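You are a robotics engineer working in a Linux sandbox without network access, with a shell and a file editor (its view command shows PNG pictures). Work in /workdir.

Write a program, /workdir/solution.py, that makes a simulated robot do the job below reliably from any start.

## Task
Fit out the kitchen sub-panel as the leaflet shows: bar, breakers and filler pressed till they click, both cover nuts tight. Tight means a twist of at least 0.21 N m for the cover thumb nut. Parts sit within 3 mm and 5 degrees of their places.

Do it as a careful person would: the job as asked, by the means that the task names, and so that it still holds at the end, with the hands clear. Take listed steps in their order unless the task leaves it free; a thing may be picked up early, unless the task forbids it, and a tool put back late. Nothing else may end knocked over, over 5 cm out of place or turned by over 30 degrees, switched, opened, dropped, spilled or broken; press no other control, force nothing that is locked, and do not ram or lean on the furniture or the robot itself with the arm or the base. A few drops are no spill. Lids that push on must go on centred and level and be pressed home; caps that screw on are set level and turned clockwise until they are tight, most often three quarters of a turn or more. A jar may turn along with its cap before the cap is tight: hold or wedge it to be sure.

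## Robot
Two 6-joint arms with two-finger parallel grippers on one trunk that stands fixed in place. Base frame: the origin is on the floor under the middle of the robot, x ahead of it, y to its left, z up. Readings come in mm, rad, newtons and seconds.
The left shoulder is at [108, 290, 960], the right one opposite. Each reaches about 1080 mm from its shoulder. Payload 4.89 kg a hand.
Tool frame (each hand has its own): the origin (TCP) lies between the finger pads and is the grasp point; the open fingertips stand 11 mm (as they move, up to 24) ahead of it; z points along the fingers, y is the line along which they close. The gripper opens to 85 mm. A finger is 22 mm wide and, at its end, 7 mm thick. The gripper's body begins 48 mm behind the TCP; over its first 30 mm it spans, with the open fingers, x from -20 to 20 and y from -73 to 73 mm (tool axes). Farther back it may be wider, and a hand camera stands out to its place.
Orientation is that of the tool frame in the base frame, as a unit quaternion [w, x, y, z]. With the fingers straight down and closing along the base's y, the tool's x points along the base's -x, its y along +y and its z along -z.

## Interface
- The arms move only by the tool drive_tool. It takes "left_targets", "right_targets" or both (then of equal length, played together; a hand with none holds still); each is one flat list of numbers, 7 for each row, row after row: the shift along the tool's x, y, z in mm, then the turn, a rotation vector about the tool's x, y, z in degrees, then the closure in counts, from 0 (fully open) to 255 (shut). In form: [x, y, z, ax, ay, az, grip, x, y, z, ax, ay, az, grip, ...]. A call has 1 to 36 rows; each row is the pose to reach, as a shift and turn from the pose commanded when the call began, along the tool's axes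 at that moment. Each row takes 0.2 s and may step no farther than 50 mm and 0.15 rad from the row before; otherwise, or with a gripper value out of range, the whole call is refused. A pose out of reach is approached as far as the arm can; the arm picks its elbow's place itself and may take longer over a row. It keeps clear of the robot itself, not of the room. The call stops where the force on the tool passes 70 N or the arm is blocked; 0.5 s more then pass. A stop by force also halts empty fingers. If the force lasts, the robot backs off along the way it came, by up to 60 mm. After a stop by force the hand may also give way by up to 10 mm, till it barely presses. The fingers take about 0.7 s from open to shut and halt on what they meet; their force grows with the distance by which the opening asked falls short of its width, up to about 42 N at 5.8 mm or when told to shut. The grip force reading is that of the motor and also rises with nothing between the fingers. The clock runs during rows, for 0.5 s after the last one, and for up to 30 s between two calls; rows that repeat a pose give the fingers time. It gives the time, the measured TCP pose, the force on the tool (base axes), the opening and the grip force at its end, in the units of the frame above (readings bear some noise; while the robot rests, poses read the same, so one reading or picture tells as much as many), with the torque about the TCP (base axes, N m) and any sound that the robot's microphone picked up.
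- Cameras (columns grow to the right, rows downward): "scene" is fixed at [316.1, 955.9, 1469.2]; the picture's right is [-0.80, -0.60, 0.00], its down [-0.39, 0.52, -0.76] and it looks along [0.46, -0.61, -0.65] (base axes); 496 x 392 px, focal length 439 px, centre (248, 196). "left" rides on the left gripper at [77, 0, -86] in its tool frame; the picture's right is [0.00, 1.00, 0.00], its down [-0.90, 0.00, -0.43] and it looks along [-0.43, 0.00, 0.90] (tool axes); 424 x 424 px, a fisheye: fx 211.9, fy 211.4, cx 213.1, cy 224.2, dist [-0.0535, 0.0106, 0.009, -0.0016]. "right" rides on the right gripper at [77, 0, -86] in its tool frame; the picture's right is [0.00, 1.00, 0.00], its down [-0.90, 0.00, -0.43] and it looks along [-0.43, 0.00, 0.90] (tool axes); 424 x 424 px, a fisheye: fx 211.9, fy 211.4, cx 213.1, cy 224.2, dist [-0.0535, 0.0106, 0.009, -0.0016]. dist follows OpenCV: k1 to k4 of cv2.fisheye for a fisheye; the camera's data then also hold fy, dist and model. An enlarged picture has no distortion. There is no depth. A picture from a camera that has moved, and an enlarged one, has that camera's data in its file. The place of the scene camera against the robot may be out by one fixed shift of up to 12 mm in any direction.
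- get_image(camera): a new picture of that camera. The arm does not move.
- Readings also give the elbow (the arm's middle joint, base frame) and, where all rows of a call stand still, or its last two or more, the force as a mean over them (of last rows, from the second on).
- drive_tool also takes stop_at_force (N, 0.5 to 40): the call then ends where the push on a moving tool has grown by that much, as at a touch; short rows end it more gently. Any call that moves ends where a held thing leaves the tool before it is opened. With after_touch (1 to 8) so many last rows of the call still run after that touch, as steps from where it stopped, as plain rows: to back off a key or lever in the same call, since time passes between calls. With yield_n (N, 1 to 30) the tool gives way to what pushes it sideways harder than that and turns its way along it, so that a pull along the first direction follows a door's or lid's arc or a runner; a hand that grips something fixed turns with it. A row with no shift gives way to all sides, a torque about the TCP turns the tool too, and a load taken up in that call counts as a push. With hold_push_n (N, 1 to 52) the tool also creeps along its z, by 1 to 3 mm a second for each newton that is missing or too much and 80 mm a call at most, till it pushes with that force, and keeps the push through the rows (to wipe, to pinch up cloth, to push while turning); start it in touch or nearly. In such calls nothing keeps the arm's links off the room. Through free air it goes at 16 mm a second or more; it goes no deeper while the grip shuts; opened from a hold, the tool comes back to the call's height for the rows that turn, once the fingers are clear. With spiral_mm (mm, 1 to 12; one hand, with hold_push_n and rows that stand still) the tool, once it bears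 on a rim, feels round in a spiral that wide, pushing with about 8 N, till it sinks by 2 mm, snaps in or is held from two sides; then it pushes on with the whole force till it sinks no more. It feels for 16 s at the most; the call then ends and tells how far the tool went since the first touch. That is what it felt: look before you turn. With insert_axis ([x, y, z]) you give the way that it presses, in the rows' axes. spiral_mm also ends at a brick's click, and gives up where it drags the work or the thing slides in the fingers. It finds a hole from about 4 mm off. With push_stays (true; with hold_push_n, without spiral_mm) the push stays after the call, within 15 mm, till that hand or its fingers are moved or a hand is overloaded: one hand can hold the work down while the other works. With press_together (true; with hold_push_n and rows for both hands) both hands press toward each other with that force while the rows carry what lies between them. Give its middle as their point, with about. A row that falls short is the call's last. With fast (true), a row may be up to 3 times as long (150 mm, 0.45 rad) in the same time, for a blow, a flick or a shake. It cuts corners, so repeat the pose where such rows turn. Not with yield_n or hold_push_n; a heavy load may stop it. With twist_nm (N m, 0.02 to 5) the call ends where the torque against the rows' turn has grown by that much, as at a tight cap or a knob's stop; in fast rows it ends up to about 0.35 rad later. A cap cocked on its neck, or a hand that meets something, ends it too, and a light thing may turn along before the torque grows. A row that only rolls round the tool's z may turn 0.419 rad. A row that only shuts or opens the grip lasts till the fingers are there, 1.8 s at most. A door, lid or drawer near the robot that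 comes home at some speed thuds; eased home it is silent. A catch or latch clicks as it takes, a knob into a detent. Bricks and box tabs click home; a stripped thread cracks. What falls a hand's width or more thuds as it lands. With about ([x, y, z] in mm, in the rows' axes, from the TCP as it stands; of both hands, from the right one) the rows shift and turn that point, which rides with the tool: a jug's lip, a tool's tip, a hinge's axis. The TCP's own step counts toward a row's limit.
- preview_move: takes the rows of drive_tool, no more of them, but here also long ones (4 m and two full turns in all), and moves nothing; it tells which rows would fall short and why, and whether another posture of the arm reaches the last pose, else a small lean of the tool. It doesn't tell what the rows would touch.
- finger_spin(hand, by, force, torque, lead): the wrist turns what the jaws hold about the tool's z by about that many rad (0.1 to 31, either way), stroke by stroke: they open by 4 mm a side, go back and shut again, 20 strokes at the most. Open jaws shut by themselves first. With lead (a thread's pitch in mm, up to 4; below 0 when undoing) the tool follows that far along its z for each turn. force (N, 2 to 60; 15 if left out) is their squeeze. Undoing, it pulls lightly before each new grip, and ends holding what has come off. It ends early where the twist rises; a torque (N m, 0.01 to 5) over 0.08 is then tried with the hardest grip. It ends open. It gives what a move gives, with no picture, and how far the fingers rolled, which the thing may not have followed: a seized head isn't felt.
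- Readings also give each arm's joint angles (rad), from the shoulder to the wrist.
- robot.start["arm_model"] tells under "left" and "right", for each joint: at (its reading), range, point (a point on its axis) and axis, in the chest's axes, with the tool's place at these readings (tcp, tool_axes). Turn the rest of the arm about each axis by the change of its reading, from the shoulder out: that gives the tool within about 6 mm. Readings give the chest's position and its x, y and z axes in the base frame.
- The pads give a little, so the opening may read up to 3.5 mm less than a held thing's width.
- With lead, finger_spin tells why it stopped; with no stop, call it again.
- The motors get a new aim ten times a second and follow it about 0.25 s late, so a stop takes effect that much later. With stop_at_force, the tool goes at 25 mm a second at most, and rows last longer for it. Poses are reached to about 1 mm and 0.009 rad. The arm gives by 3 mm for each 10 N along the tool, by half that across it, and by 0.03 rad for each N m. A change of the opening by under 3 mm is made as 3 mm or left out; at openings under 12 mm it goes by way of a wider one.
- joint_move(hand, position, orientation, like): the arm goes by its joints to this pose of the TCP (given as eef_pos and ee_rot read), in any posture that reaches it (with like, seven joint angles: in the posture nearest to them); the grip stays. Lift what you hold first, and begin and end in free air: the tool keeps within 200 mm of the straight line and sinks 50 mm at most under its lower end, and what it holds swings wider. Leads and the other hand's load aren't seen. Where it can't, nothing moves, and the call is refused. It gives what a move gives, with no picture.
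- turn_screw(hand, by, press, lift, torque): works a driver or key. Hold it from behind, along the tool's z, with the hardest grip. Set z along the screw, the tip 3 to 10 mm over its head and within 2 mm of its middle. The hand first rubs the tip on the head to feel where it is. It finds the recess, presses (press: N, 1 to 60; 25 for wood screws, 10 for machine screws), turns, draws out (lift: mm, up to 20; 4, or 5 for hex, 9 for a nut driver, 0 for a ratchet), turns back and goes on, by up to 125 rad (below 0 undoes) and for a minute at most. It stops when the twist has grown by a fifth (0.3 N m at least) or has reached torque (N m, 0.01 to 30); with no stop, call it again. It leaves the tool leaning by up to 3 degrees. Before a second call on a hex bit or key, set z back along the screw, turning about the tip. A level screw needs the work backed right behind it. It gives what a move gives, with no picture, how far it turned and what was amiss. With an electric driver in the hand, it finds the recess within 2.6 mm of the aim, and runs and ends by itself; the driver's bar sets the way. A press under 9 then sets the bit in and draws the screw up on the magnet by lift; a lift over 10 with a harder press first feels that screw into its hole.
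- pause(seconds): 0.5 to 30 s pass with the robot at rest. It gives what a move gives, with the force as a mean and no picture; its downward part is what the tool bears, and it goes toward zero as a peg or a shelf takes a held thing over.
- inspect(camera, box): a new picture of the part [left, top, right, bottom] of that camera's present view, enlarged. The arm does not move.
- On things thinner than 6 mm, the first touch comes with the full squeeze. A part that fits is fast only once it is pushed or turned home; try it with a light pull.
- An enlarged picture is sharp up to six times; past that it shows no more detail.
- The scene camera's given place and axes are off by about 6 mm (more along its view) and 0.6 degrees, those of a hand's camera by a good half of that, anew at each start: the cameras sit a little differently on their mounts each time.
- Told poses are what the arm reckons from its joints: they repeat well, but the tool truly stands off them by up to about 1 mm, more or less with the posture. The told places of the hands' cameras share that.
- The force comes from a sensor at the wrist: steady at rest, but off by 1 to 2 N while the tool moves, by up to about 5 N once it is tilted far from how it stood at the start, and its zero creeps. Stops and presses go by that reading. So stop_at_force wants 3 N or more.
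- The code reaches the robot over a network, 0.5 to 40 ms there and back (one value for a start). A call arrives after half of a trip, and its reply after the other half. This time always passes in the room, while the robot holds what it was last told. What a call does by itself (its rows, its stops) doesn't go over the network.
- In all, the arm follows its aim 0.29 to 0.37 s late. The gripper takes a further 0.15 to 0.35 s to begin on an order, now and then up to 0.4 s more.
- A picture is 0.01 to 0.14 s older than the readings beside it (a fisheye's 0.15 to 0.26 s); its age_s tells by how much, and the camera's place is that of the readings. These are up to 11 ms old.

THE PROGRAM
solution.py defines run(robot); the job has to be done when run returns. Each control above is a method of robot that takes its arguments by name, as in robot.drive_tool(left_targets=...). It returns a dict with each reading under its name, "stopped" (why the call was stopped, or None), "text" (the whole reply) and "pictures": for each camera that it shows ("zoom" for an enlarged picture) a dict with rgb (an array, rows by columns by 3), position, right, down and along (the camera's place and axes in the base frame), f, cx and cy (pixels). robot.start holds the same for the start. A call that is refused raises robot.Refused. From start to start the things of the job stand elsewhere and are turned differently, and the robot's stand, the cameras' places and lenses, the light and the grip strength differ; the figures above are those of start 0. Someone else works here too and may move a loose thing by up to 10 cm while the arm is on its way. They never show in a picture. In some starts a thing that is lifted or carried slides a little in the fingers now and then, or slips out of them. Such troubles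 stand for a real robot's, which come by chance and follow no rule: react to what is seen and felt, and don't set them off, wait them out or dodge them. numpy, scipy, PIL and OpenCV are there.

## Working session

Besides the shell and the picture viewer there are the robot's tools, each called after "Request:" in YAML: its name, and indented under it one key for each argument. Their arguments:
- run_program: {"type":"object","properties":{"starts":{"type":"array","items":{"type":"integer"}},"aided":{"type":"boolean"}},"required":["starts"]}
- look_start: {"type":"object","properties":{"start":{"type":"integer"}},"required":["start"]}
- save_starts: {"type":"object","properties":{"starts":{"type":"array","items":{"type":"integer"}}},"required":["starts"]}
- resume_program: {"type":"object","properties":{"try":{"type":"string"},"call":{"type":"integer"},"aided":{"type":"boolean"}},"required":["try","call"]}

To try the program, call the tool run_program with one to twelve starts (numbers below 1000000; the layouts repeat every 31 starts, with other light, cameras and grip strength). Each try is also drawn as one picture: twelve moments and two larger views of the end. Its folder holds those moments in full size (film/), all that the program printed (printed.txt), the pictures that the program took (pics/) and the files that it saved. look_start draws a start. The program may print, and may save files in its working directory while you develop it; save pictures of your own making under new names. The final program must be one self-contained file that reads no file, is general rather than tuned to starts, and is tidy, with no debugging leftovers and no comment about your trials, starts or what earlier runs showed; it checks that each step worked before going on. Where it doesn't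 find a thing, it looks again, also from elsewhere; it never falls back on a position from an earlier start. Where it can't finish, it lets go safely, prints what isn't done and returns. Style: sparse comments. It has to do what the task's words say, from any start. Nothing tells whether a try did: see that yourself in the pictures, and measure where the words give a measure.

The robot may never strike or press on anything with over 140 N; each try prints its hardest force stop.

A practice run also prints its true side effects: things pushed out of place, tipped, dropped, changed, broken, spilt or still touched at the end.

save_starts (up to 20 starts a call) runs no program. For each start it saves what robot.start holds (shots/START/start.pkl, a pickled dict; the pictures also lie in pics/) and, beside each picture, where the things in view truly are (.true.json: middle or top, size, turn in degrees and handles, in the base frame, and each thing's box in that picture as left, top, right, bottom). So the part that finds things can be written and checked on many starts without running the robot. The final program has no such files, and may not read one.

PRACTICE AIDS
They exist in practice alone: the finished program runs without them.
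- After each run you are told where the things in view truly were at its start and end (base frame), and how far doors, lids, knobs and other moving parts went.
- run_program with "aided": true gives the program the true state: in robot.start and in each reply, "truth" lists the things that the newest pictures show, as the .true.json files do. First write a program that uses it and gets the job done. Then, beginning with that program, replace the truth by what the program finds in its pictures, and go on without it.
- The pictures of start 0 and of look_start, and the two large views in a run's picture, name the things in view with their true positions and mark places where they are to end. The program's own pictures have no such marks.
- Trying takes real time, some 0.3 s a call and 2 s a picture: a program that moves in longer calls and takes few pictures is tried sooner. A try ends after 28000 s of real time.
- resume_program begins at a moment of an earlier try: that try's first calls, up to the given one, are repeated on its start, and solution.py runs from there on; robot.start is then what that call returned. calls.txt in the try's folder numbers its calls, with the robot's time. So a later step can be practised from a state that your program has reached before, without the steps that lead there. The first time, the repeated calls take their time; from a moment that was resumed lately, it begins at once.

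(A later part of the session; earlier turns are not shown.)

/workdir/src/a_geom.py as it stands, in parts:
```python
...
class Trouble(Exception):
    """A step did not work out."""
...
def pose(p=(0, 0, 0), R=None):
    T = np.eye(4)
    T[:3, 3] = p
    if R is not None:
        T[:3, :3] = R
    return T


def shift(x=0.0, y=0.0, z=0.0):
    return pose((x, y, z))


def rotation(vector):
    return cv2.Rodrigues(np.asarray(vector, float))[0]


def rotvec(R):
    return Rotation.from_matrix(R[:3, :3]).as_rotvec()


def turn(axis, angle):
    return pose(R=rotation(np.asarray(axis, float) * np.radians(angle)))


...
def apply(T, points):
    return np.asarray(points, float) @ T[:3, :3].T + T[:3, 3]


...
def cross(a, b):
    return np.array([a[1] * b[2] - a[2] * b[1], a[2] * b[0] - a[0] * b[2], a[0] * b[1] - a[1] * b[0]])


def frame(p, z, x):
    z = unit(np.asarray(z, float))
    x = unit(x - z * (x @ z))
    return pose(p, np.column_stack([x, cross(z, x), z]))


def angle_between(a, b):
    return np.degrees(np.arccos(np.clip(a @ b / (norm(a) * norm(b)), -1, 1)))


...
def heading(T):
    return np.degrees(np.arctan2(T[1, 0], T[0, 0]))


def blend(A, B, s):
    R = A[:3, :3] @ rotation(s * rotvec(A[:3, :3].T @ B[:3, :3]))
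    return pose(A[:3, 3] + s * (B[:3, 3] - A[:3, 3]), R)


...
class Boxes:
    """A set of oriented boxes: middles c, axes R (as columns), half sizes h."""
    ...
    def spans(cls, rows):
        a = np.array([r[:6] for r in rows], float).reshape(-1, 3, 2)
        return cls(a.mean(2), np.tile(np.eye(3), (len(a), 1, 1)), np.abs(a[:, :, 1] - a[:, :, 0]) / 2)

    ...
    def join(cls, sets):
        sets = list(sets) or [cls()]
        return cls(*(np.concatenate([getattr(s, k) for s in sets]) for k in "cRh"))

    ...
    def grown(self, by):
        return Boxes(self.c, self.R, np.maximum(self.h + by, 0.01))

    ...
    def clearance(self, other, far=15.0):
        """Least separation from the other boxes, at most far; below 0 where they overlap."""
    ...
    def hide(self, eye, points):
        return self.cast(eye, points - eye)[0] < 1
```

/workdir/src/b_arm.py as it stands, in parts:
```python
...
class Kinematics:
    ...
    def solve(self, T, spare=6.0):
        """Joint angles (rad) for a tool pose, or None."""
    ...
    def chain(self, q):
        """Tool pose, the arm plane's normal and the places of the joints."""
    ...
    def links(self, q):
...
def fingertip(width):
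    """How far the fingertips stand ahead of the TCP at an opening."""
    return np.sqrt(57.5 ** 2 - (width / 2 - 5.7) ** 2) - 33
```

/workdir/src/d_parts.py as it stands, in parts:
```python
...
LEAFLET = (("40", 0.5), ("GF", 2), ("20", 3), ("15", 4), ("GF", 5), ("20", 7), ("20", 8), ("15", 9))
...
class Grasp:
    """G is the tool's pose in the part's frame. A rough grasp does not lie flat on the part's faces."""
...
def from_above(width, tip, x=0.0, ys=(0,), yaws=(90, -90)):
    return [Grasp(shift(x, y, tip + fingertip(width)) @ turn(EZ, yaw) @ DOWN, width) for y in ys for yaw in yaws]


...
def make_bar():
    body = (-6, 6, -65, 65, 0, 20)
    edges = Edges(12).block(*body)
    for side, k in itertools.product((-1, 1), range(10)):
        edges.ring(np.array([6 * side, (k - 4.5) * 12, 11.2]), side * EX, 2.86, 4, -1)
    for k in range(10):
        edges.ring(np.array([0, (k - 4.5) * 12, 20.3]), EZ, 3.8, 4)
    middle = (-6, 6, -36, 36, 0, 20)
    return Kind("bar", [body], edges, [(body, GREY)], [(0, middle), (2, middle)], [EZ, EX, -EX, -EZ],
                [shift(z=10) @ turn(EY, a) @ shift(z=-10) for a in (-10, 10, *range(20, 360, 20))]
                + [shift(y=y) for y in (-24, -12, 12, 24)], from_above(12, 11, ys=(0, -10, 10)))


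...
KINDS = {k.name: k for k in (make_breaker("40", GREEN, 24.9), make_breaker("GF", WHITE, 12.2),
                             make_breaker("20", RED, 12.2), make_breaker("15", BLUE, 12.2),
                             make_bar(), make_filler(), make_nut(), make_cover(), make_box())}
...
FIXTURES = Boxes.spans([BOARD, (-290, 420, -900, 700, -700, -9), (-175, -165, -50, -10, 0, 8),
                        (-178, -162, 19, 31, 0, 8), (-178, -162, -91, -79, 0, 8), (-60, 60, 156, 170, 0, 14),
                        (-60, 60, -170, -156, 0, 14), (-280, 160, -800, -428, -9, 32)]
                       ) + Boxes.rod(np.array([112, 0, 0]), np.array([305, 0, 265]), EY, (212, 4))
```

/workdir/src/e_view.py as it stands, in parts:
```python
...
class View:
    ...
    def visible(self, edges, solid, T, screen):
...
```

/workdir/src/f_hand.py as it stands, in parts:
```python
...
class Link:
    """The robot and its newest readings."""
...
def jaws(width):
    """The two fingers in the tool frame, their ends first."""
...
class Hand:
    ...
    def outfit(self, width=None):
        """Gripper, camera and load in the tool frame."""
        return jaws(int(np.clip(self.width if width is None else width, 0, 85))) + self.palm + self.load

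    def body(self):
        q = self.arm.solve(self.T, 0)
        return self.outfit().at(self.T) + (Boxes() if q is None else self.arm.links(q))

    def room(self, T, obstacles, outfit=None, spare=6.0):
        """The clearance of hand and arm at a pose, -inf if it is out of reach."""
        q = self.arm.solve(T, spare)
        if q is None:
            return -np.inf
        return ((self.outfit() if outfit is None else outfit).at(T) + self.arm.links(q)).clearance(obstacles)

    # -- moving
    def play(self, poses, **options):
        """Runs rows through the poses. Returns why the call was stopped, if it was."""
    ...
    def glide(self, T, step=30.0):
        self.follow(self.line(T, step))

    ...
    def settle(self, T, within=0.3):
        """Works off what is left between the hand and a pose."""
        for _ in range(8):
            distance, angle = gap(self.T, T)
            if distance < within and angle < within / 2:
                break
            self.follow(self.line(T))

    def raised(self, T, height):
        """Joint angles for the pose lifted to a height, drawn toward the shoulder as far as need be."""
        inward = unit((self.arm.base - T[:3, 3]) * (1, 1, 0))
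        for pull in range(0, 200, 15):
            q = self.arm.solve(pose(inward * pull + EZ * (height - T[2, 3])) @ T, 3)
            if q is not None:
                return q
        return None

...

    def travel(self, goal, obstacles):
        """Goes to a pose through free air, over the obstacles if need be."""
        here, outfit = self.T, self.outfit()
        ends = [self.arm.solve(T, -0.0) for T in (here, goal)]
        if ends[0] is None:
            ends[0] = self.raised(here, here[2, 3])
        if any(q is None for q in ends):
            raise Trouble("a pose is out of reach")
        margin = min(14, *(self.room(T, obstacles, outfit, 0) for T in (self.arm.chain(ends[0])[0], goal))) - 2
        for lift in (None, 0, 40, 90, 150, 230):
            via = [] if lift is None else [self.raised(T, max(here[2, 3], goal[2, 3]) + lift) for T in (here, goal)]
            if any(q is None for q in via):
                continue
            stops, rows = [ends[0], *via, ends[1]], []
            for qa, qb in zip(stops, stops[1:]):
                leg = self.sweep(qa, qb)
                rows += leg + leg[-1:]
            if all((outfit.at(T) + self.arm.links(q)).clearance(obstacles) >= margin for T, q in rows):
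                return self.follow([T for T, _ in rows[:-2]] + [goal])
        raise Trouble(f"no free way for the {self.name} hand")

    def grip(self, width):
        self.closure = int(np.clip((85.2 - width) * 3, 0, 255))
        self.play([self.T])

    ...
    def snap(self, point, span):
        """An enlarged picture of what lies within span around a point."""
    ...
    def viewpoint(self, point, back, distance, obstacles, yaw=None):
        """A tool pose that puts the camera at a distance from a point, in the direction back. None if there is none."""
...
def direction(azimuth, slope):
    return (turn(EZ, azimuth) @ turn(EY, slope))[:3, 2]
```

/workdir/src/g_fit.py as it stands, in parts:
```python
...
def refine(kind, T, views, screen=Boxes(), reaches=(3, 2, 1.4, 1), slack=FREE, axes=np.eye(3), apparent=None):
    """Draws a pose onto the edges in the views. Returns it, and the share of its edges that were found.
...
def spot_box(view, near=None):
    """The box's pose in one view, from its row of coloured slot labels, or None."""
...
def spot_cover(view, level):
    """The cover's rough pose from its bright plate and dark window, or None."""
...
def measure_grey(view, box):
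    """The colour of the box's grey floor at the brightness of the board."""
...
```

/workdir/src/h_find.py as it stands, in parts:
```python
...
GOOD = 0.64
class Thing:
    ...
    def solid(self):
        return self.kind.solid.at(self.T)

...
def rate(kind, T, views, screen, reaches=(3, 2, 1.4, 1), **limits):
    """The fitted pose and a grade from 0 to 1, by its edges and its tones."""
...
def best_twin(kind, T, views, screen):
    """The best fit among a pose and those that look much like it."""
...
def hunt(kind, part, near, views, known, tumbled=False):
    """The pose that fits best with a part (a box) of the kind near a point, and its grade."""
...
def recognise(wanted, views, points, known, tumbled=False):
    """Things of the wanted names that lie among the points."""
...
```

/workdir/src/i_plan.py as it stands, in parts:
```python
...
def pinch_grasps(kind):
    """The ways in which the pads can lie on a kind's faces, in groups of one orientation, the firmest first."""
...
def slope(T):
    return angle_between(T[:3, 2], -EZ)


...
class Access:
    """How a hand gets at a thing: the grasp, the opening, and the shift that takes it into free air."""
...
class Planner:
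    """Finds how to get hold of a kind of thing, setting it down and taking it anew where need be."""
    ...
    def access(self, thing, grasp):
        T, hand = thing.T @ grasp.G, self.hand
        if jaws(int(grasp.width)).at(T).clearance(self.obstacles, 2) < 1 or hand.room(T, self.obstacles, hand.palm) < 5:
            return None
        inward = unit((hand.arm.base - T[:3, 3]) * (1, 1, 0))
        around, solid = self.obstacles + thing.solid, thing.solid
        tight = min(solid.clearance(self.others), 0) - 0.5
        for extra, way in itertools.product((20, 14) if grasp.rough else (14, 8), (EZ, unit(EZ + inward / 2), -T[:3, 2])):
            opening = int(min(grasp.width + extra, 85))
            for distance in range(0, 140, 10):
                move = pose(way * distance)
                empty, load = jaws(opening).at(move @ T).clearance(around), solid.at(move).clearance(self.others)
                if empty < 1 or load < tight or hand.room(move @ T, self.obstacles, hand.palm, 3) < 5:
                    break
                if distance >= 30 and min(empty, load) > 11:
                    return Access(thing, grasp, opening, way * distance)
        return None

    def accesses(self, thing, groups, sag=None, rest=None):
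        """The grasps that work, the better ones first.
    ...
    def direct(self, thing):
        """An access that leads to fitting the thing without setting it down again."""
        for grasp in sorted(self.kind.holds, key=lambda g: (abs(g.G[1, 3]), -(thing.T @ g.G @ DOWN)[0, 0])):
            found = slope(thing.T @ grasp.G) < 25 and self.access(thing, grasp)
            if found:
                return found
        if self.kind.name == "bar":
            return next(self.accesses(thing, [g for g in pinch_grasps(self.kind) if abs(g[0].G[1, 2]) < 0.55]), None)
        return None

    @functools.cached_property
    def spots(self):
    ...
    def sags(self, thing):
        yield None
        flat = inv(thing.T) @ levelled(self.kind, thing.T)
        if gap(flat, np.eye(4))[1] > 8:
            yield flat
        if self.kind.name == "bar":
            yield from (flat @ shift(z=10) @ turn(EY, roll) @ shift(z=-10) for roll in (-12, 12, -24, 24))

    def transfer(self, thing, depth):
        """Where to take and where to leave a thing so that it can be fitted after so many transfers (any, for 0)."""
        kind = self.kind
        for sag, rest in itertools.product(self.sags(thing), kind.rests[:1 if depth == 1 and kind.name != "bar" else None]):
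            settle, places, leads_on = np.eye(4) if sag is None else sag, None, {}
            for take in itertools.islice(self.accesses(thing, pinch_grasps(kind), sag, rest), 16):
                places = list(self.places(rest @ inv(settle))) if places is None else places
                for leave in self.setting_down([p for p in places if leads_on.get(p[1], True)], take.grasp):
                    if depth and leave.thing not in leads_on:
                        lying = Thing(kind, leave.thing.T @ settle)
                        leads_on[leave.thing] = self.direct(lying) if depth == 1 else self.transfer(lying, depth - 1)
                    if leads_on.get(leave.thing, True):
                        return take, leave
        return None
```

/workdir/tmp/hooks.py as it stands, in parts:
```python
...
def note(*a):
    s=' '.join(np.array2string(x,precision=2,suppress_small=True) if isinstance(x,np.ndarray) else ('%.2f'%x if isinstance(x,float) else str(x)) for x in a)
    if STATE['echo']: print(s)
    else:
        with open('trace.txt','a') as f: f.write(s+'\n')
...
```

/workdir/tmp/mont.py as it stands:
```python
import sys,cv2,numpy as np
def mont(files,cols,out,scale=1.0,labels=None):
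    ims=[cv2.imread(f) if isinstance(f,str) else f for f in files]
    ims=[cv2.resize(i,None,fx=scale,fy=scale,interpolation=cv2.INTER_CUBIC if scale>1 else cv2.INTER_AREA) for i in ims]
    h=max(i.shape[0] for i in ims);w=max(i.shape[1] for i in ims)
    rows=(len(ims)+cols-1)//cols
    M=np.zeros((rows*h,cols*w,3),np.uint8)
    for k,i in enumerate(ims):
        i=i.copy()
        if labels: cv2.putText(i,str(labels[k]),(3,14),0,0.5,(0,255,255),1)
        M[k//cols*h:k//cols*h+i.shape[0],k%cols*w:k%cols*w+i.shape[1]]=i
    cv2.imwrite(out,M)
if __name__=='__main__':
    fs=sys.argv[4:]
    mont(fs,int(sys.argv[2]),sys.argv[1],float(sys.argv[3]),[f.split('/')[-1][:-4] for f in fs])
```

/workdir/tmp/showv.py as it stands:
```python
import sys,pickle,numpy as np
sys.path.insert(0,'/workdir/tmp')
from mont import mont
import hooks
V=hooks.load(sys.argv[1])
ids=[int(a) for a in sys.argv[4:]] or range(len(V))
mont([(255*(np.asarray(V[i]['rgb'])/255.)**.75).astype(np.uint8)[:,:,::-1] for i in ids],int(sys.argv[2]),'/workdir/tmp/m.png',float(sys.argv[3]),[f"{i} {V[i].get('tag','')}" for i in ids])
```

View /workdir/tmp/m.png

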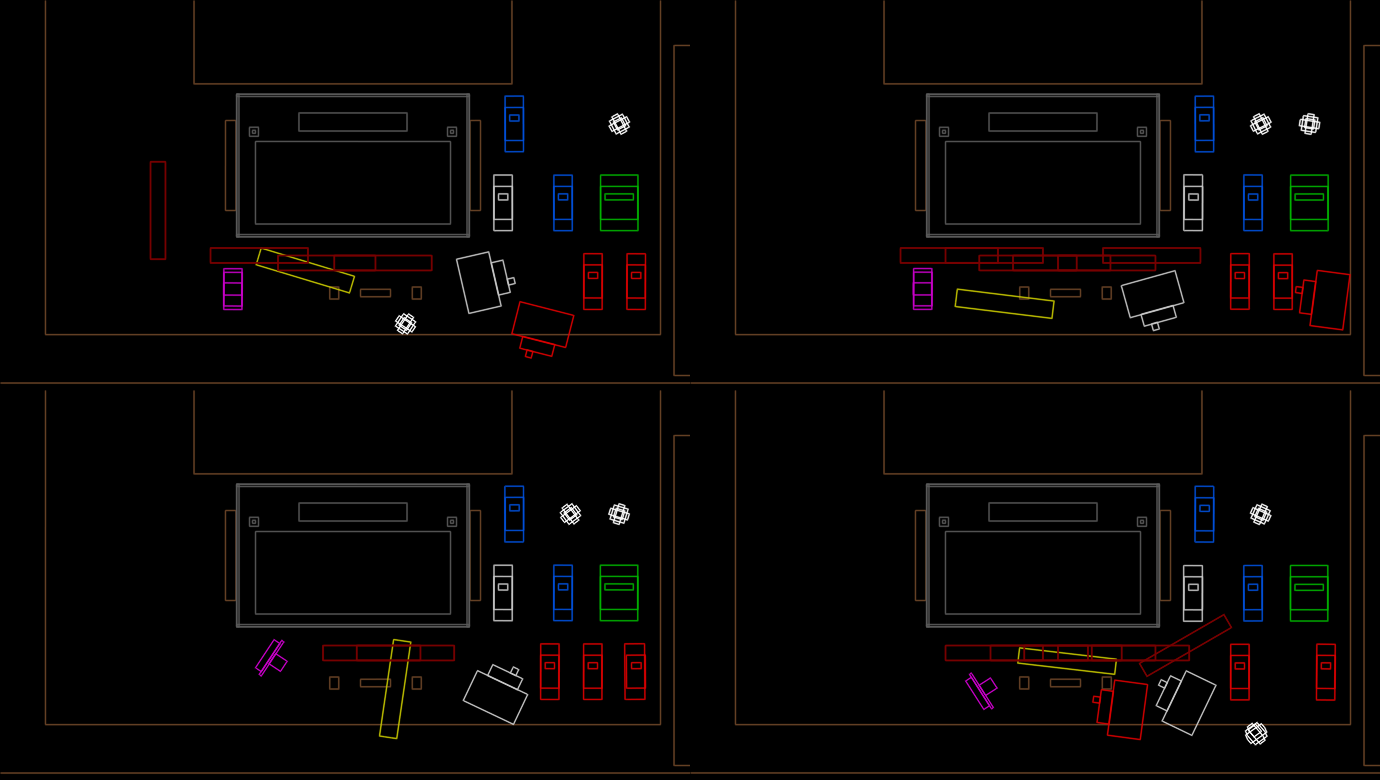

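```bash
cd /workdir && python3 - <<'EOF'
p='src/i_plan.py'; s=open(p).read()
s=s.replace('''            opening = int(min(grasp.width + extra, 85))
            for distance in range(0, 140, 10):
                move = pose(way * distance)
                empty, load = jaws(opening).at(move @ T).clearance(around), solid.at(move).clearance(self.others)
                if empty < 1 or load < tight or hand.room(move @ T, self.obstacles, hand.palm, 3) < 5:
                    break
                if distance >= 30 and min(empty, load) > 11:
                    return Access(thing, grasp, opening, way * distance)
        return None
''','''            opening, found = int(min(grasp.width + extra, 85)), None
            for distance in range(0, 170, 10):
                move = pose(way * distance)
                empty, load = jaws(opening).at(move @ T).clearance(around), solid.at(move).clearance(self.others)
                if empty < 1 or load < tight or hand.room(move @ T, self.obstacles, hand.palm, 3) < 5:
                    break
                if distance >= 30 and min(empty, load) > 11:
                    found = Access(thing, grasp, opening, way * distance)
                    if solid.at(move).clearance(CLUTTER.at(self.board)) > 8:
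                        break
            if found:
                return found
        return None
''')
s=s.replace('''        if self.kind.name == "bar":
            return next(self.accesses(thing, [g for g in pinch_grasps(self.kind) if abs(g[0].G[1, 2]) < 0.55]), None)
        return None
''','''        if self.kind.name == "bar":
            groups = [group for group in pinch_grasps(self.kind) if abs(group[0].G[1, 2]) < 0.55]
            return next((found for sag in self.sags(thing) for found in self.accesses(thing, groups, sag)), None)
        return None
''')
s=s.replace('kind.rests[:1 if depth == 1 and kind.name != "bar" else None]','kind.rests[:1 if depth == 1 else None]')
open(p,'w').write(s)
p='src/d_parts.py'; s=open(p).read()
s=s.replace("middle = (-6, 6, -36, 36, 0, 20)","middle = (-6, 6, -50, 50, 0, 20)")
s=s.replace("from_above(12, 11, ys=(0, -10, 10))","from_above(12, 11, ys=(0, -10, 10, -20, 20))")
s=s.rstrip('\n')+'''
CLUTTER = Boxes.spans([(-270, 200, -430, 430, 0, 72)])


'''
open(p,'w').write(s)
p='src/f_hand.py'; s=open(p).read()
s=s.replace('''    def travel(self, goal, obstacles):
        """Goes to a pose through free air, over the obstacles if need be."""''','''    def travel(self, goal, *obstacles):
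        """Goes to a pose through free air, over the obstacles if need be."""''')
s=s.replace('''        margin = min(14, *(self.room(T, obstacles, outfit, 0) for T in (self.arm.chain(ends[0])[0], goal))) - 2
''','''        margins = [min(14, *(self.figure(q, outfit).clearance(boxes) for q in ends)) - 2 for boxes in obstacles]
''')
s=s.replace('''            if all((outfit.at(T) + self.arm.links(q)).clearance(obstacles) >= margin for T, q in rows):
''','''            if all(self.figure(q, outfit).clearance(boxes) >= margin
                   for _, q in rows for boxes, margin in zip(obstacles, margins)):
''')
s=s.replace('''    def body(self):
        q = self.arm.solve(self.T, 0)
        return self.outfit().at(self.T) + (Boxes() if q is None else self.arm.links(q))

    def room(self, T, obstacles, outfit=None, spare=6.0):
        """The clearance of hand and arm at a pose, -inf if it is out of reach."""
        q = self.arm.solve(T, spare)
        if q is None:
            return -np.inf
        return ((self.outfit() if outfit is None else outfit).at(T) + self.arm.links(q)).clearance(obstacles)
''','''    def figure(self, q, outfit):
        return outfit.at(self.arm.chain(q)[0]) + self.arm.links(q)

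    def body(self, T=None, outfit=None, spare=-20):
        """Hand and arm at a pose, as they stand if none is given. None if it is out of reach."""
        T = self.T if T is None else T
        q = self.arm.solve(T, spare)
        return None if q is None else (self.outfit() if outfit is None else outfit).at(T) + self.arm.links(q)

    def room(self, T, obstacles, outfit=None, spare=6.0):
        body = self.body(T, outfit, spare)
        return -np.inf if body is None else body.clearance(obstacles)
''')
s=s.replace("ends = [self.arm.solve(T, -0.0) for T in (here, goal)]","ends = [self.arm.solve(here, -20), self.arm.solve(goal, 0)]")
s=s.replace('''        if ends[0] is None:
            ends[0] = self.raised(here, here[2, 3])
''','')
s=s.replace('''    def raised(self''','''    def feel(self, T, force, slowly=6.0):
        """Goes straight to a pose, the last of the way slowly. True if it stops at a touch."""
        A = self.T
        length = max(gap(A, T)[0], 0.5)
        marks = np.r_[np.arange(5, length - slowly, 5.0), np.arange(length, max(length - slowly, 0), -1.0)[::-1], length, length]
        poses = [blend(A, T, mark / length) for mark in marks]
        return bool(self.play(poses, stop_at_force=force))

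    def raised(self''')
open(p,'w').write(s)
EOF
cat > src/j_bench.py <<'EOF'
from i_plan import *  #DEV
# ---------------------------------------------------------------- keeping track of the bench

PARTS = ["bar", *(name for name, _ in LEAFLET), "cover", "filler", "nut", "nut"]
PARK = shift(480, -480, 1100) @ DOWN
FLAT = (20, 20, 0.01, 0.01, 0.01, 10)


class Bench:
    """Where things are, as the left hand's camera has seen them."""

    def __init__(self, robot):
        self.link = Link(robot)
        self.left, self.right = Hand(self.link, "left"), Hand(self.link, "right")
        self.board = self.box = self.held = None
        self.loose, self.fitted = [], []

    @property
    def missing(self):
        there = [thing.kind.name for thing in [*self.loose, *self.fitted, self.held] if thing]
        return list((collections.Counter(PARTS) - collections.Counter(there)).elements())

    def standing(self, *without):
        things = [thing for thing in [self.box, *self.loose, *self.fitted] if thing not in without]
        return FIXTURES[2:].at(self.board) + Boxes.join(thing.solid for thing in things)

    def known(self, *without):
        return FIXTURES[:2].at(self.board) + self.standing(*without)

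    def around(self, hand):
        """What a hand has to keep clear of."""
        other = (self.right if hand is self.left else self.left).body() or Boxes()
        if self.box is None:
            return [Boxes.spans([(550, 1300, -900, 900, 0, 900)]), other]
        return [self.known(), CLUTTER.at(self.board), other]

    def go(self, hand, T):
        hand.travel(T, *self.around(hand))

    # -- looking

    def look(self, point, span, distance, count, without=()):
        """Pictures of a point from directions as far apart as can be, with as little as can be in the way."""
        hand, options = self.left, []
        obstacles, screen = Boxes.join(self.around(hand)), self.standing(*without)
        near = point + np.array([(0, 0, 12), (15, 0, 12), (-15, 0, 12), (0, 15, 12), (0, -15, 12)])
        for tilt, azimuth in [(0, 0), *itertools.product((14, 26, 38, 50), range(0, 360, 30))]:
            back = direction(azimuth, tilt)
            T = hand.viewpoint(point, back, distance, obstacles, 0)
            if T is not None:
                options.append((back, T, 0.8 * max(0, tilt - 26) + 25 * screen.hide(point + back * distance, near).mean()))

        def worth(choice):
            apart = min((angle_between(a[0], b[0]) for a, b in itertools.combinations(choice, 2)), default=0)
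            return min(apart, 55) - sum(option[2] for option in choice)

        views = []
        choice = max(itertools.combinations(options, min(count, len(options))), key=worth)
        for _, T, _ in sorted(choice, key=lambda option: gap(option[1], hand.T)[0]):
            self.go(hand, T)
            views.append(hand.snap(point, span))
        return views

    def find_box(self):
        """Finds the box, and corrects the camera's mount and colours on it."""
        hand, rough = self.left, None
        for x, y in itertools.product((740, 620), (330, 130, 530, -50)):
            self.go(hand, shift(x, y, 1100) @ turn(EY, -20) @ DOWN)
            wide = hand.snap(np.array([x + 110, y, 770.0]), 600)
            rough = spot_box(wide)
            if rough is not None:
                break
        else:
            raise Trouble("the box was not found")
        self.board, self.box, apparent = rough, Thing(KINDS["box"], rough), {}
        for y, azimuth, tilt, distance, yaw in ((0, 180, 25, 400, 0), (70, 110, 30, 260, -80), (-70, 150, 25, 250, -90),
                                                (-70, -140, 30, 260, 70), (70, -120, 20, 240, 90), (0, 180, 10, 250, 0)):
            point = apply(rough, (30, y, 35))
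            T = hand.viewpoint(point, direction(azimuth, tilt), distance, Boxes.join(self.around(hand)), yaw)
            if T is not None:
                self.go(hand, T)
                view = hand.snap(point, 380 if distance > 300 else 220)
                apparent[view] = spot_box(view, rough)
        views = [view for view, T in apparent.items() if T is not None]
        if len(views) < 4:
            raise Trouble("the box was not seen from enough sides")
        T, share = refine(self.box.kind, rough, views, reaches=(1.5, 2, 2, 1.5, 1, 1, 0.8), slack=LEVEL, apparent=apparent)
        note('box', T[:3, 3], heading(T), share, len(views))  #DEV
        if share < 0.5:
            raise Trouble("the box does not look as it should")
        self.board = self.box.T = T
        hand.grey[:] = measure_grey(wide, T)

    def find_cover(self):
        for x, y in ((-46, 293), (-46, 450), (-150, 0), (-46, -293)):
            views = self.look(apply(self.board, (x, y, 15)), 460, 420, 2)
            for rough in filter(lambda T: T is not None, (spot_cover(view, self.board[2, 3] + 15) for view in views)):
                T, grade = rate(KINDS["cover"], rough, views, self.box.solid, (6, 5, 4, 3, 2, 1.5, 1, 1))
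                note('cover', apply(inv(self.board), T[:3, 3]), heading(T), grade)  #DEV
                if grade > 0.5:
                    return self.loose.append(Thing(KINDS["cover"], T))

    def gather(self, views, points, tumbled):
        """Adds the missing parts that the views show among the points."""
        self.recheck(views, [])
        wanted = [name for name in self.missing if name != "cover"]
        for thing in recognise(wanted, views, points, self.known(), tumbled):
            self.loose.append(thing)
            self.tidy(thing, views)
            note('found', thing.kind.name, apply(inv(self.board), thing.middle), thing.tilt)  #DEV

    def survey(self, spots, area, heights, tumbled=(False,)):
        views = [view for x, y in spots for view in self.look(apply(self.board, (x, y, 20)), 270, 320, 3)]
        points = np.array(list(itertools.product(np.arange(*area[:2], 6), np.arange(*area[2:], 6), heights)))
        for option in tumbled:
            self.gather(views, apply(self.board, points), option)

    def search(self, name, last=None):
        """Looks for a missing part: round its last place, where the parts are laid out, then all over the table."""
        if name == "cover":
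            return self.find_cover()
        low, high = (4, 12, 20, 28, 52), (-3, 6, 15, 27, 39, 52, 66, 84)
        beside = [(-165, 110), (-165, -40), (-165, -190), (-165, -330), (-20, -290), (110, -290)]
        rounds = [(beside, (-270, 230, -430, 200), low, (False,)),
                  ([(x, y) for x in (-190, -50, 90) for y in range(-400, 461, 170)], (-290, 260, -520, 560), high, (False, True))]
        if last is not None:
            x, y, _ = apply(inv(self.board), last)
            area = (x - 170, x + 170, y - 170, y + 170)
            rounds[:0] = [([(x, y)], area, high, (False, True)),
                          ([(max(x + dx, -200), y + dy) for dx in (-70, 70) for dy in (-80, 80)], area, high, (False, True))]
        count = self.missing.count(name)
        for plan in rounds:
            self.survey(*plan)
            if self.missing.count(name) < count:
                return

    def tidy(self, thing, views):
        """Sets a thing that stands on the board exactly level, and a nut's x axis level in any case."""
        T, kind = thing.T, thing.kind
        if thing.tilt < (7 if kind.name == "nut" else 2.5) and abs(T[2, 3] - self.board[2, 3]) < 2:
            level = shift(*(thing.middle - kind.middle * EZ)[:2], self.board[2, 3]) @ turn(EZ, heading(T))
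            thing.T = refine(kind, level, views, self.standing(thing).grown(-1), (1.4, 1, 1), FLAT)[0]
        elif kind.name == "nut":
            thing.T = frame(T[:3, 3], T[:3, 2], cross(EZ + 0.01 * EX, T[:3, 2]))

    def recheck(self, views, things):
        """Fits the things anew, and drops those, and any others in plain view, that are not where they were."""
        for thing in list(self.loose):
            kind, screen = thing.kind, self.known(thing).grown(-1)
            shown = [v for v in views if len(v.visible(kind.edges, kind.solid, thing.T, screen)) > 0.25 * len(kind.edges.p)]
            if thing not in things and len(shown) < 2:
                continue
            T, grade = rate(kind, thing.T, views, screen)
            if grade < 0.72 or gap(T, thing.T)[0] > 1.5 or (kind.name == "bar" and thing in things):
                T, grade = best_twin(kind, T, views, screen)
            if grade < GOOD and kind.name != "cover":
                part = kind.marks[0][0]
                again = hunt(kind, part, apply(thing.T, part.c[0]), views, self.known(thing))
                T, grade = max((T, grade), again, key=lambda fit: fit[1])
            note('  recheck', kind.name, grade, *gap(T if T is not None else thing.T, thing.T), '*' * (thing in things))  #DEV
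            if grade < (0.55 if thing in things or gap(T, thing.T)[0] > 3 else 0.4):
                self.loose.remove(thing)
            elif thing in things or gap(T, thing.T)[0] > 2:
                thing.T = T
                self.tidy(thing, views)

    def review(self, thing):
        """Takes a close look at a loose thing. False if it has gone."""
        span = max(150, 2.4 * thing.kind.radius)
        self.recheck(self.look(thing.middle, span, max(230, 0.8 * span), 2 + (span > 155), [thing]), [thing])
        return thing in self.loose


EOF
cat > src/k_handle.py <<'EOF'
from j_bench import *  #DEV
# ---------------------------------------------------------------- handling parts

IN_PADS = (6, 0.2, 6, 0.2, 8, 0.2)


class Handler(Bench):
    """Takes things up, turns them and sets them down. held is the thing in the hand, grasp the left hand's hold of it."""

    def hold(self, hand, thing, T):
        """Notes that a hand carries a thing, which is at T."""
        self.held, self.carrier, self.in_hand = thing, hand, inv(hand.T) @ T
        for each in (self.left, self.right):
            each.load = thing.kind.solid.at(self.in_hand) if each is hand else Boxes()

    @property
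    def carried(self):
        return self.carrier.T @ self.in_hand

    def shut(self, hand, grasp):
        hand.grip(0)
        note('shut', hand.width, grasp.width)  #DEV
        if not -4 - 9 * grasp.rough < hand.width - grasp.width < 2 + 4 * grasp.rough:
            raise Trouble("the fingers did not close on the part")

    def check_hold(self):
        if self.carrier.width < 5:
            raise Trouble(f"the {self.held.kind.name} slipped out")

    def release(self, opening):
        thing, hand = self.held, self.carrier
        thing.T = self.carried
        hand.grip(opening)
        hand.load, self.held = Boxes(), None
        return thing

    def take(self, access):
        hand, thing, grasp = self.left, access.thing, access.grasp
        hover = pose(access.away) @ access.T
        self.go(hand, hover)
        view = hand.snap(apply(thing.T, thing.kind.middle), max(120, 2.4 * thing.kind.radius))
        T, grade = rate(thing.kind, thing.T, [view], self.known(thing).grown(-1), slack=(3, 3, 0.3, 0.3, 0.3, 3))
        note('  hover', grade, *gap(T, thing.T))  #DEV
        if grade < 0.4 or norm(apply(T, thing.kind.middle) - thing.middle) > 2:
            raise Trouble(f"the {thing.kind.name} has moved")
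        hand.grip(access.opening)
        hand.settle(hover)
        try:
            if hand.feel(access.T, 6):
                raise Trouble(f"the fingers met something on the way to the {thing.kind.name}")
            hand.settle(access.T)
            self.shut(hand, grasp)
        except Trouble:
            hand.grip(access.opening)
            hand.glide(hover, 15)
            raise
        self.loose.remove(thing)
        self.hold(hand, thing, self.centred(hand, thing.T, grasp))
        self.grasp, self.reference = grasp, None
        if not grasp.rough:
            self.reference = self.in_hand, self.sight()[0]
        hand.glide(hover, 12)
        self.check_hold()

    @staticmethod
    def centred(hand, T, grasp):
        """Where a thing at T comes to be once the pads have closed on it."""
        off = inv(T @ grasp.G) @ hand.T
        return hand.T @ inv(grasp.G @ shift(off[0, 3], 0, off[2, 3]) @ pose(R=rotation(rotvec(off) * EY)))

    def sight(self, view=None):
        """Where the left hand's load is seen in the tool frame, and the grade of that."""
        hand, kind = self.left, self.held.kind
        view = view or hand.snap(apply(self.carried, kind.middle), np.clip(2.2 * kind.radius, 70, 170))
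        T, grade = rate(kind, self.carried, [view], Boxes(), slack=IN_PADS, axes=hand.T[:3, :3])
        D = inv(hand.T) @ T @ inv(self.in_hand)  #DEV
        note('  sight', kind.name, grade, (inv(hand.T) @ T - self.in_hand)[:3, 3], np.degrees(rotvec(D)))  #DEV
        return inv(hand.T) @ T, grade

    def leave(self, access):
        hand = self.left
        hover = pose(access.away) @ access.T
        self.go(hand, hover)
        self.check_hold()
        hand.feel(shift(z=1) @ access.T, 4) or hand.feel(shift(z=-4) @ hand.T, 3)
        self.check_hold()
        thing = self.release(access.opening)
        thing.T = access.thing.T
        self.loose.append(thing)
        hand.glide(hover, 12)

    def planners(self, things, *without):
        for margin, thing in itertools.product((3, 0.5), things):
            yield thing, Planner(self.left, thing.kind, self.board, self.standing(thing, *without), margin)

    def plan(self, things, *without):
        """The next move toward fitting one of the things: where to take it, and where to leave it, if anywhere."""
        for depth in range(3):
            for thing, planner in self.planners(things, *without):
                move = planner.transfer(thing, depth) if depth else (planner.direct(thing), None)
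                if move and move[0]:
                    return move
        return None

    def clearing(self, thing):
        """A move that takes a neighbour out of a thing's way."""
        others = [other for other in self.loose if other is not thing and other.kind.name != "cover"]
        others.sort(key=lambda other: other.solid.clearance(thing.solid, 80))
        for other in others[:4]:
            keep_free = Boxes.spans([(-70, 70, -70, 70, -30, 0)]).at(pose(thing.middle))
            planner = Planner(self.left, other.kind, self.board, self.standing(other), 0.5)
            planner.spots = Planner(self.left, other.kind, self.board, self.standing(other) + keep_free, 0.5).spots
            move = planner.transfer(other, 0)
            if move:
                return move
        return None

    def fetch(self, name):
        """Gets a part into the left hand, held as it is to be fitted."""
        for _ in range(8):
            self.left.grip(85)
            things = [thing for thing in self.loose if thing.kind.name == name]
            if not things:
                self.search(name, self.last)
                if not any(thing.kind.name == name for thing in self.loose):
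                    raise Trouble(f"the {name} was not found")
                continue
            move = self.plan(things) or self.clearing(things[0])
            thing = move[0].thing if move else things[0]
            self.last = thing.middle
            if not self.review(thing):
                self.search(thing.kind.name, self.last)
                continue
            move = (thing in things and self.plan([thing])) or self.clearing(things[0])
            if not move:
                raise Trouble(f"there is no way to take the {name}")
            take, leave = move
            note('MOVE', thing.kind.name, apply(inv(self.board), thing.middle), 'w', take.grasp.width, take.opening, 'slope', slope(take.T), 'rough' * take.grasp.rough, '' if leave is None else apply(inv(self.board), leave.thing.middle))  #DEV
            self.take(take)
            if leave:
                self.leave(leave)
                continue
            if take.grasp not in thing.kind.holds:
                self.hand_over()
            return
        raise Trouble(f"the {name} could not be set upright")

    # -- turning the bar over between the hands

    def meetings(self):
        """Poses for the bar between the hands: y along it to the right hand, z upward."""
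        shoulder = self.right.arm.base
        for height, pitch, (x, y), swing in itertools.product((140, 180, 240), (30, 15, 45), ((-120, -220), (-130, -130)), (0, -20, 20)):
            point = apply(self.board, (x, y, height))
            back = shoulder - point
            yield pose(point) @ turn(EZ, np.degrees(np.arctan2(-back[0], back[1])) + swing) @ turn(EX, pitch)

    def plan_hand_over(self):
        """The bar's pose and the grasps for passing it to the right hand, and for taking it back screws up."""
        left, right, kind = self.left, self.right, self.held.kind
        bar, obstacles = kind.solid, self.known() + CLUTTER.at(self.board)
        up = -self.in_hand[2, :3]
        roll = np.degrees(np.arctan2(up[0], up[2]))
        for S, end, flip in itertools.product(self.meetings(), (0, 180), (0, 180)):
            second = S @ turn(EZ, end) @ shift(z=-10)
            first = S @ turn(EZ, end) @ turn(EY, -roll) @ shift(z=-10)
            across = Grasp(shift(z=10) @ turn(EZ, end) @ frame((0, 43 + fingertip(12), 0), -EY, EZ) @ turn(EZ, flip), 12)
            for hold in kind.holds[:2]:
                pairs = [(left.body(first @ inv(self.in_hand), left.palm + jaws(40), 20),
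                          right.body(first @ across.G @ shift(z=-back), right.palm + jaws(34), 20)) for back in (0, 50)]
                pairs += [(left.body(second @ hold.G @ shift(z=-back), left.palm + jaws(28), 20),
                           right.body(second @ across.G @ shift(z=-away), right.palm + jaws(34), 20))
                          for back, away in ((0, 0), (60, 0), (0, 50))]
                if all(a and b and a.clearance(b) > 5 and (a + b + bar.at(first)).clearance(obstacles) > 12 for a, b in pairs):
                    return first, across, second, hold
        raise Trouble("the hands cannot meet")

    def find_roll(self):
        """Corrects how the bar lies in the left hand."""
        hand, kind = self.left, self.held.kind
        view = hand.snap(apply(self.carried, kind.middle), 150)
        rolls = range(-45, 61, 15) if self.grasp.rough else [0]
        slack = (4, 2, 3, 10, 8, 0.5) if self.grasp.rough else IN_PADS
        T, grade = max((rate(kind, self.carried @ shift(z=10) @ turn(EY, roll) @ shift(z=-10), [view], Boxes(),
                             slack=slack, axes=hand.T[:3, :3]) for roll in rolls), key=lambda fit: fit[1])
        note('  roll', grade, (inv(self.carried) @ T)[:3, 3], np.degrees(rotvec(inv(self.carried) @ T)))  #DEV
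        if grade > 0.4:
            self.hold(hand, self.held, T)

    def hand_over(self):
        left, right, thing = self.left, self.right, self.held
        self.find_roll()
        first, across, second, hold = self.plan_hand_over()
        note('hand over', apply(inv(self.board), first[:3, 3]))  #DEV
        self.go(left, first @ inv(self.in_hand))
        self.check_hold()
        self.find_roll()
        self.pass_to(right, across, 34, 50)
        left.glide(left.T @ shift(z=-60), 15)
        left.grip(85)
        right.glide(second @ across.G, 35)
        self.check_hold()
        views = self.look(apply(self.carried, thing.kind.middle), 170, 200, 3)
        T, grade = best_twin(thing.kind, self.carried, views, right.body(outfit=right.palm + jaws(12)))
        note('  in right', grade, (inv(self.carried) @ T)[:3, 3], np.degrees(rotvec(inv(self.carried) @ T)))  #DEV
        if grade < 0.5:
            raise Trouble("the bar was not seen in the right hand")
        self.hold(right, thing, T)
        self.pass_to(left, hold, 28, 60)
        self.grasp, self.reference = hold, None
        right.glide(right.T @ shift(z=-50), 15)
        self.reference = self.in_hand, self.sight()[0]
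        self.go(right, PARK)
        self.check_hold()

    def pass_to(self, hand, grasp, opening, back):
        T = self.carried
        self.go(hand, T @ grasp.G @ shift(z=-back))
        hand.grip(opening)
        hand.settle(T @ grasp.G @ shift(z=-back))
        self.check_hold()
        if hand.feel(T @ grasp.G, 5):
            raise Trouble("the hands touched")
        hand.settle(T @ grasp.G)
        self.shut(hand, Grasp(grasp.G, grasp.width, rough=True))
        thing = self.release(40 if hand is self.right else 34)
        self.hold(hand, thing, self.centred(hand, T, grasp))


EOF
cat > src/l_job.py <<'EOF'
from k_handle import *  #DEV
EOF
cat > solution.py <<'EOF'
import sys; sys.path.insert(0,'/workdir/src')
from l_job import *
import hooks, pickle
def run(robot):
    b=Handler(robot); L=b.left; b.last=None
    b.go(b.right,PARK); b.find_box(); b.find_cover(); b.search('bar')
    print('missing',b.missing,b.link.reply['time'], [k for k in b.link.reply if not k.startswith(('left','right'))])
    b.fetch('bar')
    seat=b.box.T@shift(58,0,27)
    b.go(L,shift(z=55)@seat@inv(b.in_hand)); b.sight()
    v=L.snap(apply(seat,(0,0,0)),200)
    T,s=refine(KINDS['box'],b.box.T,[v],b.held.kind.solid.at(b.carried).grown(1),slack=FLAT); note('box again',(T-b.box.T)[:3,3],heading(T)-heading(b.box.T),s)
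    L.settle(shift(z=5)@seat@inv(b.in_hand))
    for f in (5,15,30):
        t=L.feel(shift(z=-30)@seat@inv(b.in_hand),f,35); note('touch',f,t,(inv(b.box.T)@b.carried)[:3,3])
    b.release(28); L.glide(shift(z=80)@L.T); L.grip(85)
    b.look(apply(seat,(0,0,0)),170,220,2)
EOF
```

```text
(no output)
```

Request:
run_program:
  starts: [0]

```text
start 0: the program ran to its end; ended at 355 s after 165 calls; force stops 0; side effects: none; picture: runs/014_start0/film.png
truly, at the start (base frame, mm): sub-panel box middle [857.0, 359.0, 791.0], turned -90.0 degrees; sub-panel cover middle [812.0, 653.0, 780.0], turned 0.0 degrees; forty amp breaker middle [804.0, 5.0, 788.0], turned -90.0 degrees; ground fault breaker middle [713.0, 171.0, 766.0], turned 26.0 degrees; twenty amp breaker middle [661.0, 272.0, 788.0], turned 0.0 degrees; fifteen amp breaker middle [805.0, 80.0, 788.0], turned -90.0 degrees; ground fault breaker middle [805.0, 160.0, 788.0], turned -90.0 degrees; twenty amp breaker middle [629.0, 178.0, 766.0], turned 180.0 degrees; twenty amp breaker middle [699.0, -17.0, 788.0], turned -90.0 degrees; fifteen amp breaker middle [713.0, 44.0, 766.0], turned 46.0 degrees; neutral bar middle [684.0, 448.0, 760.0], turned -5.0 degrees; cover thumb nut middle [1009.0, 110.0, 762.0], turned 177.0 degrees; filler plate middle [693.0, 521.0, 769.0], turned -90.0 degrees; cover thumb nut middle [909.0, 4.0, 762.0], turned -90.0 degrees; folded orange t-shirt middle [804.0, -231.0, 774.0], turned -89.0 degrees; folded orange t-shirt middle [813.0, -229.0, 754.0], turned -91.0 degrees
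truly, at the end (base frame, mm): sub-panel box middle [857.0, 360.0, 791.0], turned -90.0 degrees; sub-panel cover middle [812.0, 653.0, 780.0], turned 0.0 degrees; forty amp breaker middle [804.0, 5.0, 788.0], turned -90.0 degrees; ground fault breaker middle [713.0, 171.0, 766.0], turned 26.0 degrees; twenty amp breaker middle [661.0, 272.0, 788.0], turned 0.0 degrees; fifteen amp breaker middle [805.0, 80.0, 788.0], turned -90.0 degrees; ground fault breaker middle [805.0, 160.0, 788.0], turned -90.0 degrees; twenty amp breaker middle [629.0, 178.0, 766.0], turned 180.0 degrees; twenty amp breaker middle [699.0, -17.0, 788.0], turned -90.0 degrees; fifteen amp breaker middle [713.0, 44.0, 766.0], turned 45.0 degrees; neutral bar middle [915.0, 359.0, 786.0], turned 90.0 degrees; cover thumb nut middle [1009.0, 110.0, 762.0], turned 177.0 degrees; filler plate middle [693.0, 521.0, 769.0], turned -90.0 degrees; cover thumb nut middle [909.0, 4.0, 762.0], turned -90.0 degrees; panel layout board middle [900.0, 359.0, 755.0], turned -90.0 degrees; sub-panel leaflet middle [1063.0, 358.0, 887.0], turned -90.0 degrees
missing [] 127.4 ['stopped', 'text', 'time', 'chest position', 'chest axes', 'pictures']
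```

```bash
cd /workdir/runs/014_start0 && grep -v '^   #\|hunt' trace.txt; tail -32 trace.txt | cut -c1-260; python3 -c "
import sys;sys.path.insert(0,'/workdir/tmp');import hooks
print(len(hooks.load('views.pkl')))"; cd /workdir/tmp; python3 showv.py ../runs/014_start0/views.pkl 5 0.85 27 28 29 30 31 32 33 34 35 36 37 38 39 40 41
```

```text
box score 0.73
box score 0.84
box score 0.86
box score 0.74
box score 0.82
box score 0.64
box score 0.86
box [858.05 359.74 752.94] -0.39 0.84 6
cover score 0.87
cover [-46.86 292.5   12.11] 89.56 0.90
found 40 [ -50.38 -355.11   34.5 ] 0.00
found 20 [-226.55 -182.81   12.79] 71.62
found 20 [-155.13 -377.39   34.5 ] 0.00
found 20 [-195.78  -88.76   34.5 ] 0.00
found 15 [-142.15 -316.55   12.63] 89.47
found 15 [ -50.37 -280.05   34.5 ] 0.00
found GF [-143.15 -189.32   12.58] 89.78
found GF [ -50.32 -199.99   34.5 ] 0.00
found nut [  54.62 -355.41    8.  ] 0.00
found bar [-173.51   87.4     6.41] 91.02
found nut [ 153.33 -248.3     8.  ] 0.00
found filler [-164.82  160.24   15.  ] 0.00
  recheck bar 0.90 0.36 1.65 *
  recheck filler 0.80 0.51 0.75 
MOVE bar [-173.55   87.24    6.38] w 20.00 34 slope 0.63  
  hover 0.98 0.19 0.05
shut 20.00 20.00
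  sight bar 0.98 [-0.34  0.09 -0.09] [0.01 0.63 0.05]
  roll 0.99 [-0.05 -0.29  0.03] [0.01 0.   0.4 ]
hand over [-113.57 -227.66  140.  ]
  roll 0.88 [ 0.11 -1.84 -0.13] [-0.08 -0.01 -0.54]
shut 12.00 12
  in right 0.92 [-0.48 -0.06  0.05] [0.   0.42 0.07]
shut 12.00 12
  sight bar 0.89 [0.31 0.18 0.58] [0.03 0.83 0.12]
  sight bar 0.83 [-1.81 -0.11  1.75] [-0.02 -1.11 -0.08]
box again [-0.27  0.13 -0.  ] 0.00 0.86
touch 5 True [57.95  0.22 27.79]
touch 15 True [57.56 -0.88 24.19]
touch 30 True [57.16 -0.78 22.89]
   #136 drive l4 t300  [746.9, 149.3, 915.3] F [-1.0, 0.4, -0.7] w 27.60 0.10  
   #137 drive l4 t301  [746.2, 148.8, 915.4] F [-0.3, 0.3, -1.0] w 27.60 0.10  
   #138 drive l4 t303  [746.4, 149.1, 915.4] F [-0.2, 0.9, -1.1] w 27.60 0.20  
   #139 drive l1 t304  [746.4, 149.3, 915.4] F [-0.6, 1.5, -1.0] w 12.00 41.80  
shut 12.00 12
   #140 drive r1 t305  [691.8, 103.5, 927.2] F [-1.3, -1.9, -1.5] w 34.10 0.10  
   #141 drive r7 t307  [658.1, 76.4, 952.2] F [-0.7, -1.9, -1.4] w 34.10 0.00  
  sight bar 0.89 [0.31 0.18 0.58] [0.03 0.83 0.12]
   #143 drive r23 t312  [480.4, -480.4, 1099.9] F [0.6, -0.5, 0.4] w 34.10 0.00  
   #144 drive l36 t320  [916.4, 359.8, 870.3] F [-0.8, -0.6, 0.0] w 12.00 42.00  
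   #145 drive l1 t321  [915.5, 359.1, 870.0] F [-0.7, -0.2, 0.0] w 12.00 42.00  
  sight bar 0.83 [-1.81 -0.11  1.75] [-0.02 -1.11 -0.08]
box again [-0.27  0.13 -0.  ] 0.00 0.86
   #148 drive l5 t322  [916.4, 359.2, 820.2] F [-0.6, 0.5, 1.3] w 12.00 41.90  
   #149 drive l4 t324  [916.3, 359.1, 819.9] F [-0.5, 0.9, 0.6] w 12.00 41.80  
   #150 drive l4 t325  [915.7, 359.7, 820.3] F [-0.6, -0.1, 0.6] w 12.00 41.80  
   #151 drive l4 t327  [916.6, 358.8, 820.3] F [-0.6, 0.3, 1.0] w 12.00 41.30  
   #152 drive l4 t328  [915.9, 359.6, 820.1] F [-0.8, 0.0, 0.8] w 12.00 41.60  
   #153 drive l4 t329  [915.9, 359.6, 820.1] F [-0.8, 0.1, 0.6] w 12.00 42.10  
   #154 drive l4 t331  [915.4, 358.9, 820.6] F [-0.3, 0.7, 0.4] w 12.00 41.70  
   #155 drive l4 t332  [916.0, 359.7, 820.2] F [-0.6, 0.1, 0.0] w 12.00 42.40  
   #156 drive l36 t334 {'stop_at_force': 5} [915.9, 359.5, 816.0] F [-1.3, 0.2, 3.2] w 12.00 42.20 STOP stopped in row 8 (left hand): the force on the tool changed by as much as was asked; the commanded pose now lies on the row's line, as far along as the tool
touch 5 True [57.95  0.22 27.79]
   #157 drive l33 t337 {'stop_at_force': 15} [915.5, 358.8, 812.4] F [-2.0, -0.5, 3.8] w 12.00 41.60 STOP stopped in row 11 (left hand): the force on the tool changed by as much as was asked; the commanded pose now lies on the row's line, as far along as the t
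touch 15 True [57.56 -0.88 24.19]
   #158 drive l30 t341 {'stop_at_force': 30} [915.3, 358.8, 811.1] F [-6.2, 0.5, 4.5] w 12.00 41.10 STOP stopped in row 19 (left hand): the force on the tool changed by as much as was asked; the commanded pose now lies on the row's line, as far along as the to
touch 30 True [57.16 -0.78 22.89]
   #159 drive l1 t343  [915.3, 358.8, 811.1] F [0.0, 0.3, 0.6] w 27.90 0.10  
   #160 drive l6 t345  [916.2, 357.7, 889.8] F [-0.8, 0.0, 0.5] w 27.90 0.00  
   #161 drive l1 t346  [916.2, 357.6, 889.7] F [-1.0, 0.2, 0.4] w 85.20 0.00  
   #162 drive l16 t350  [948.5, 307.5, 902.5] F [-0.4, 1.4, 1.6] w 85.20 0.10  
   #164 drive l23 t356  [901.3, 449.4, 883.3] F [-0.6, 0.4, -0.6] w 85.20 0.00  
42
```

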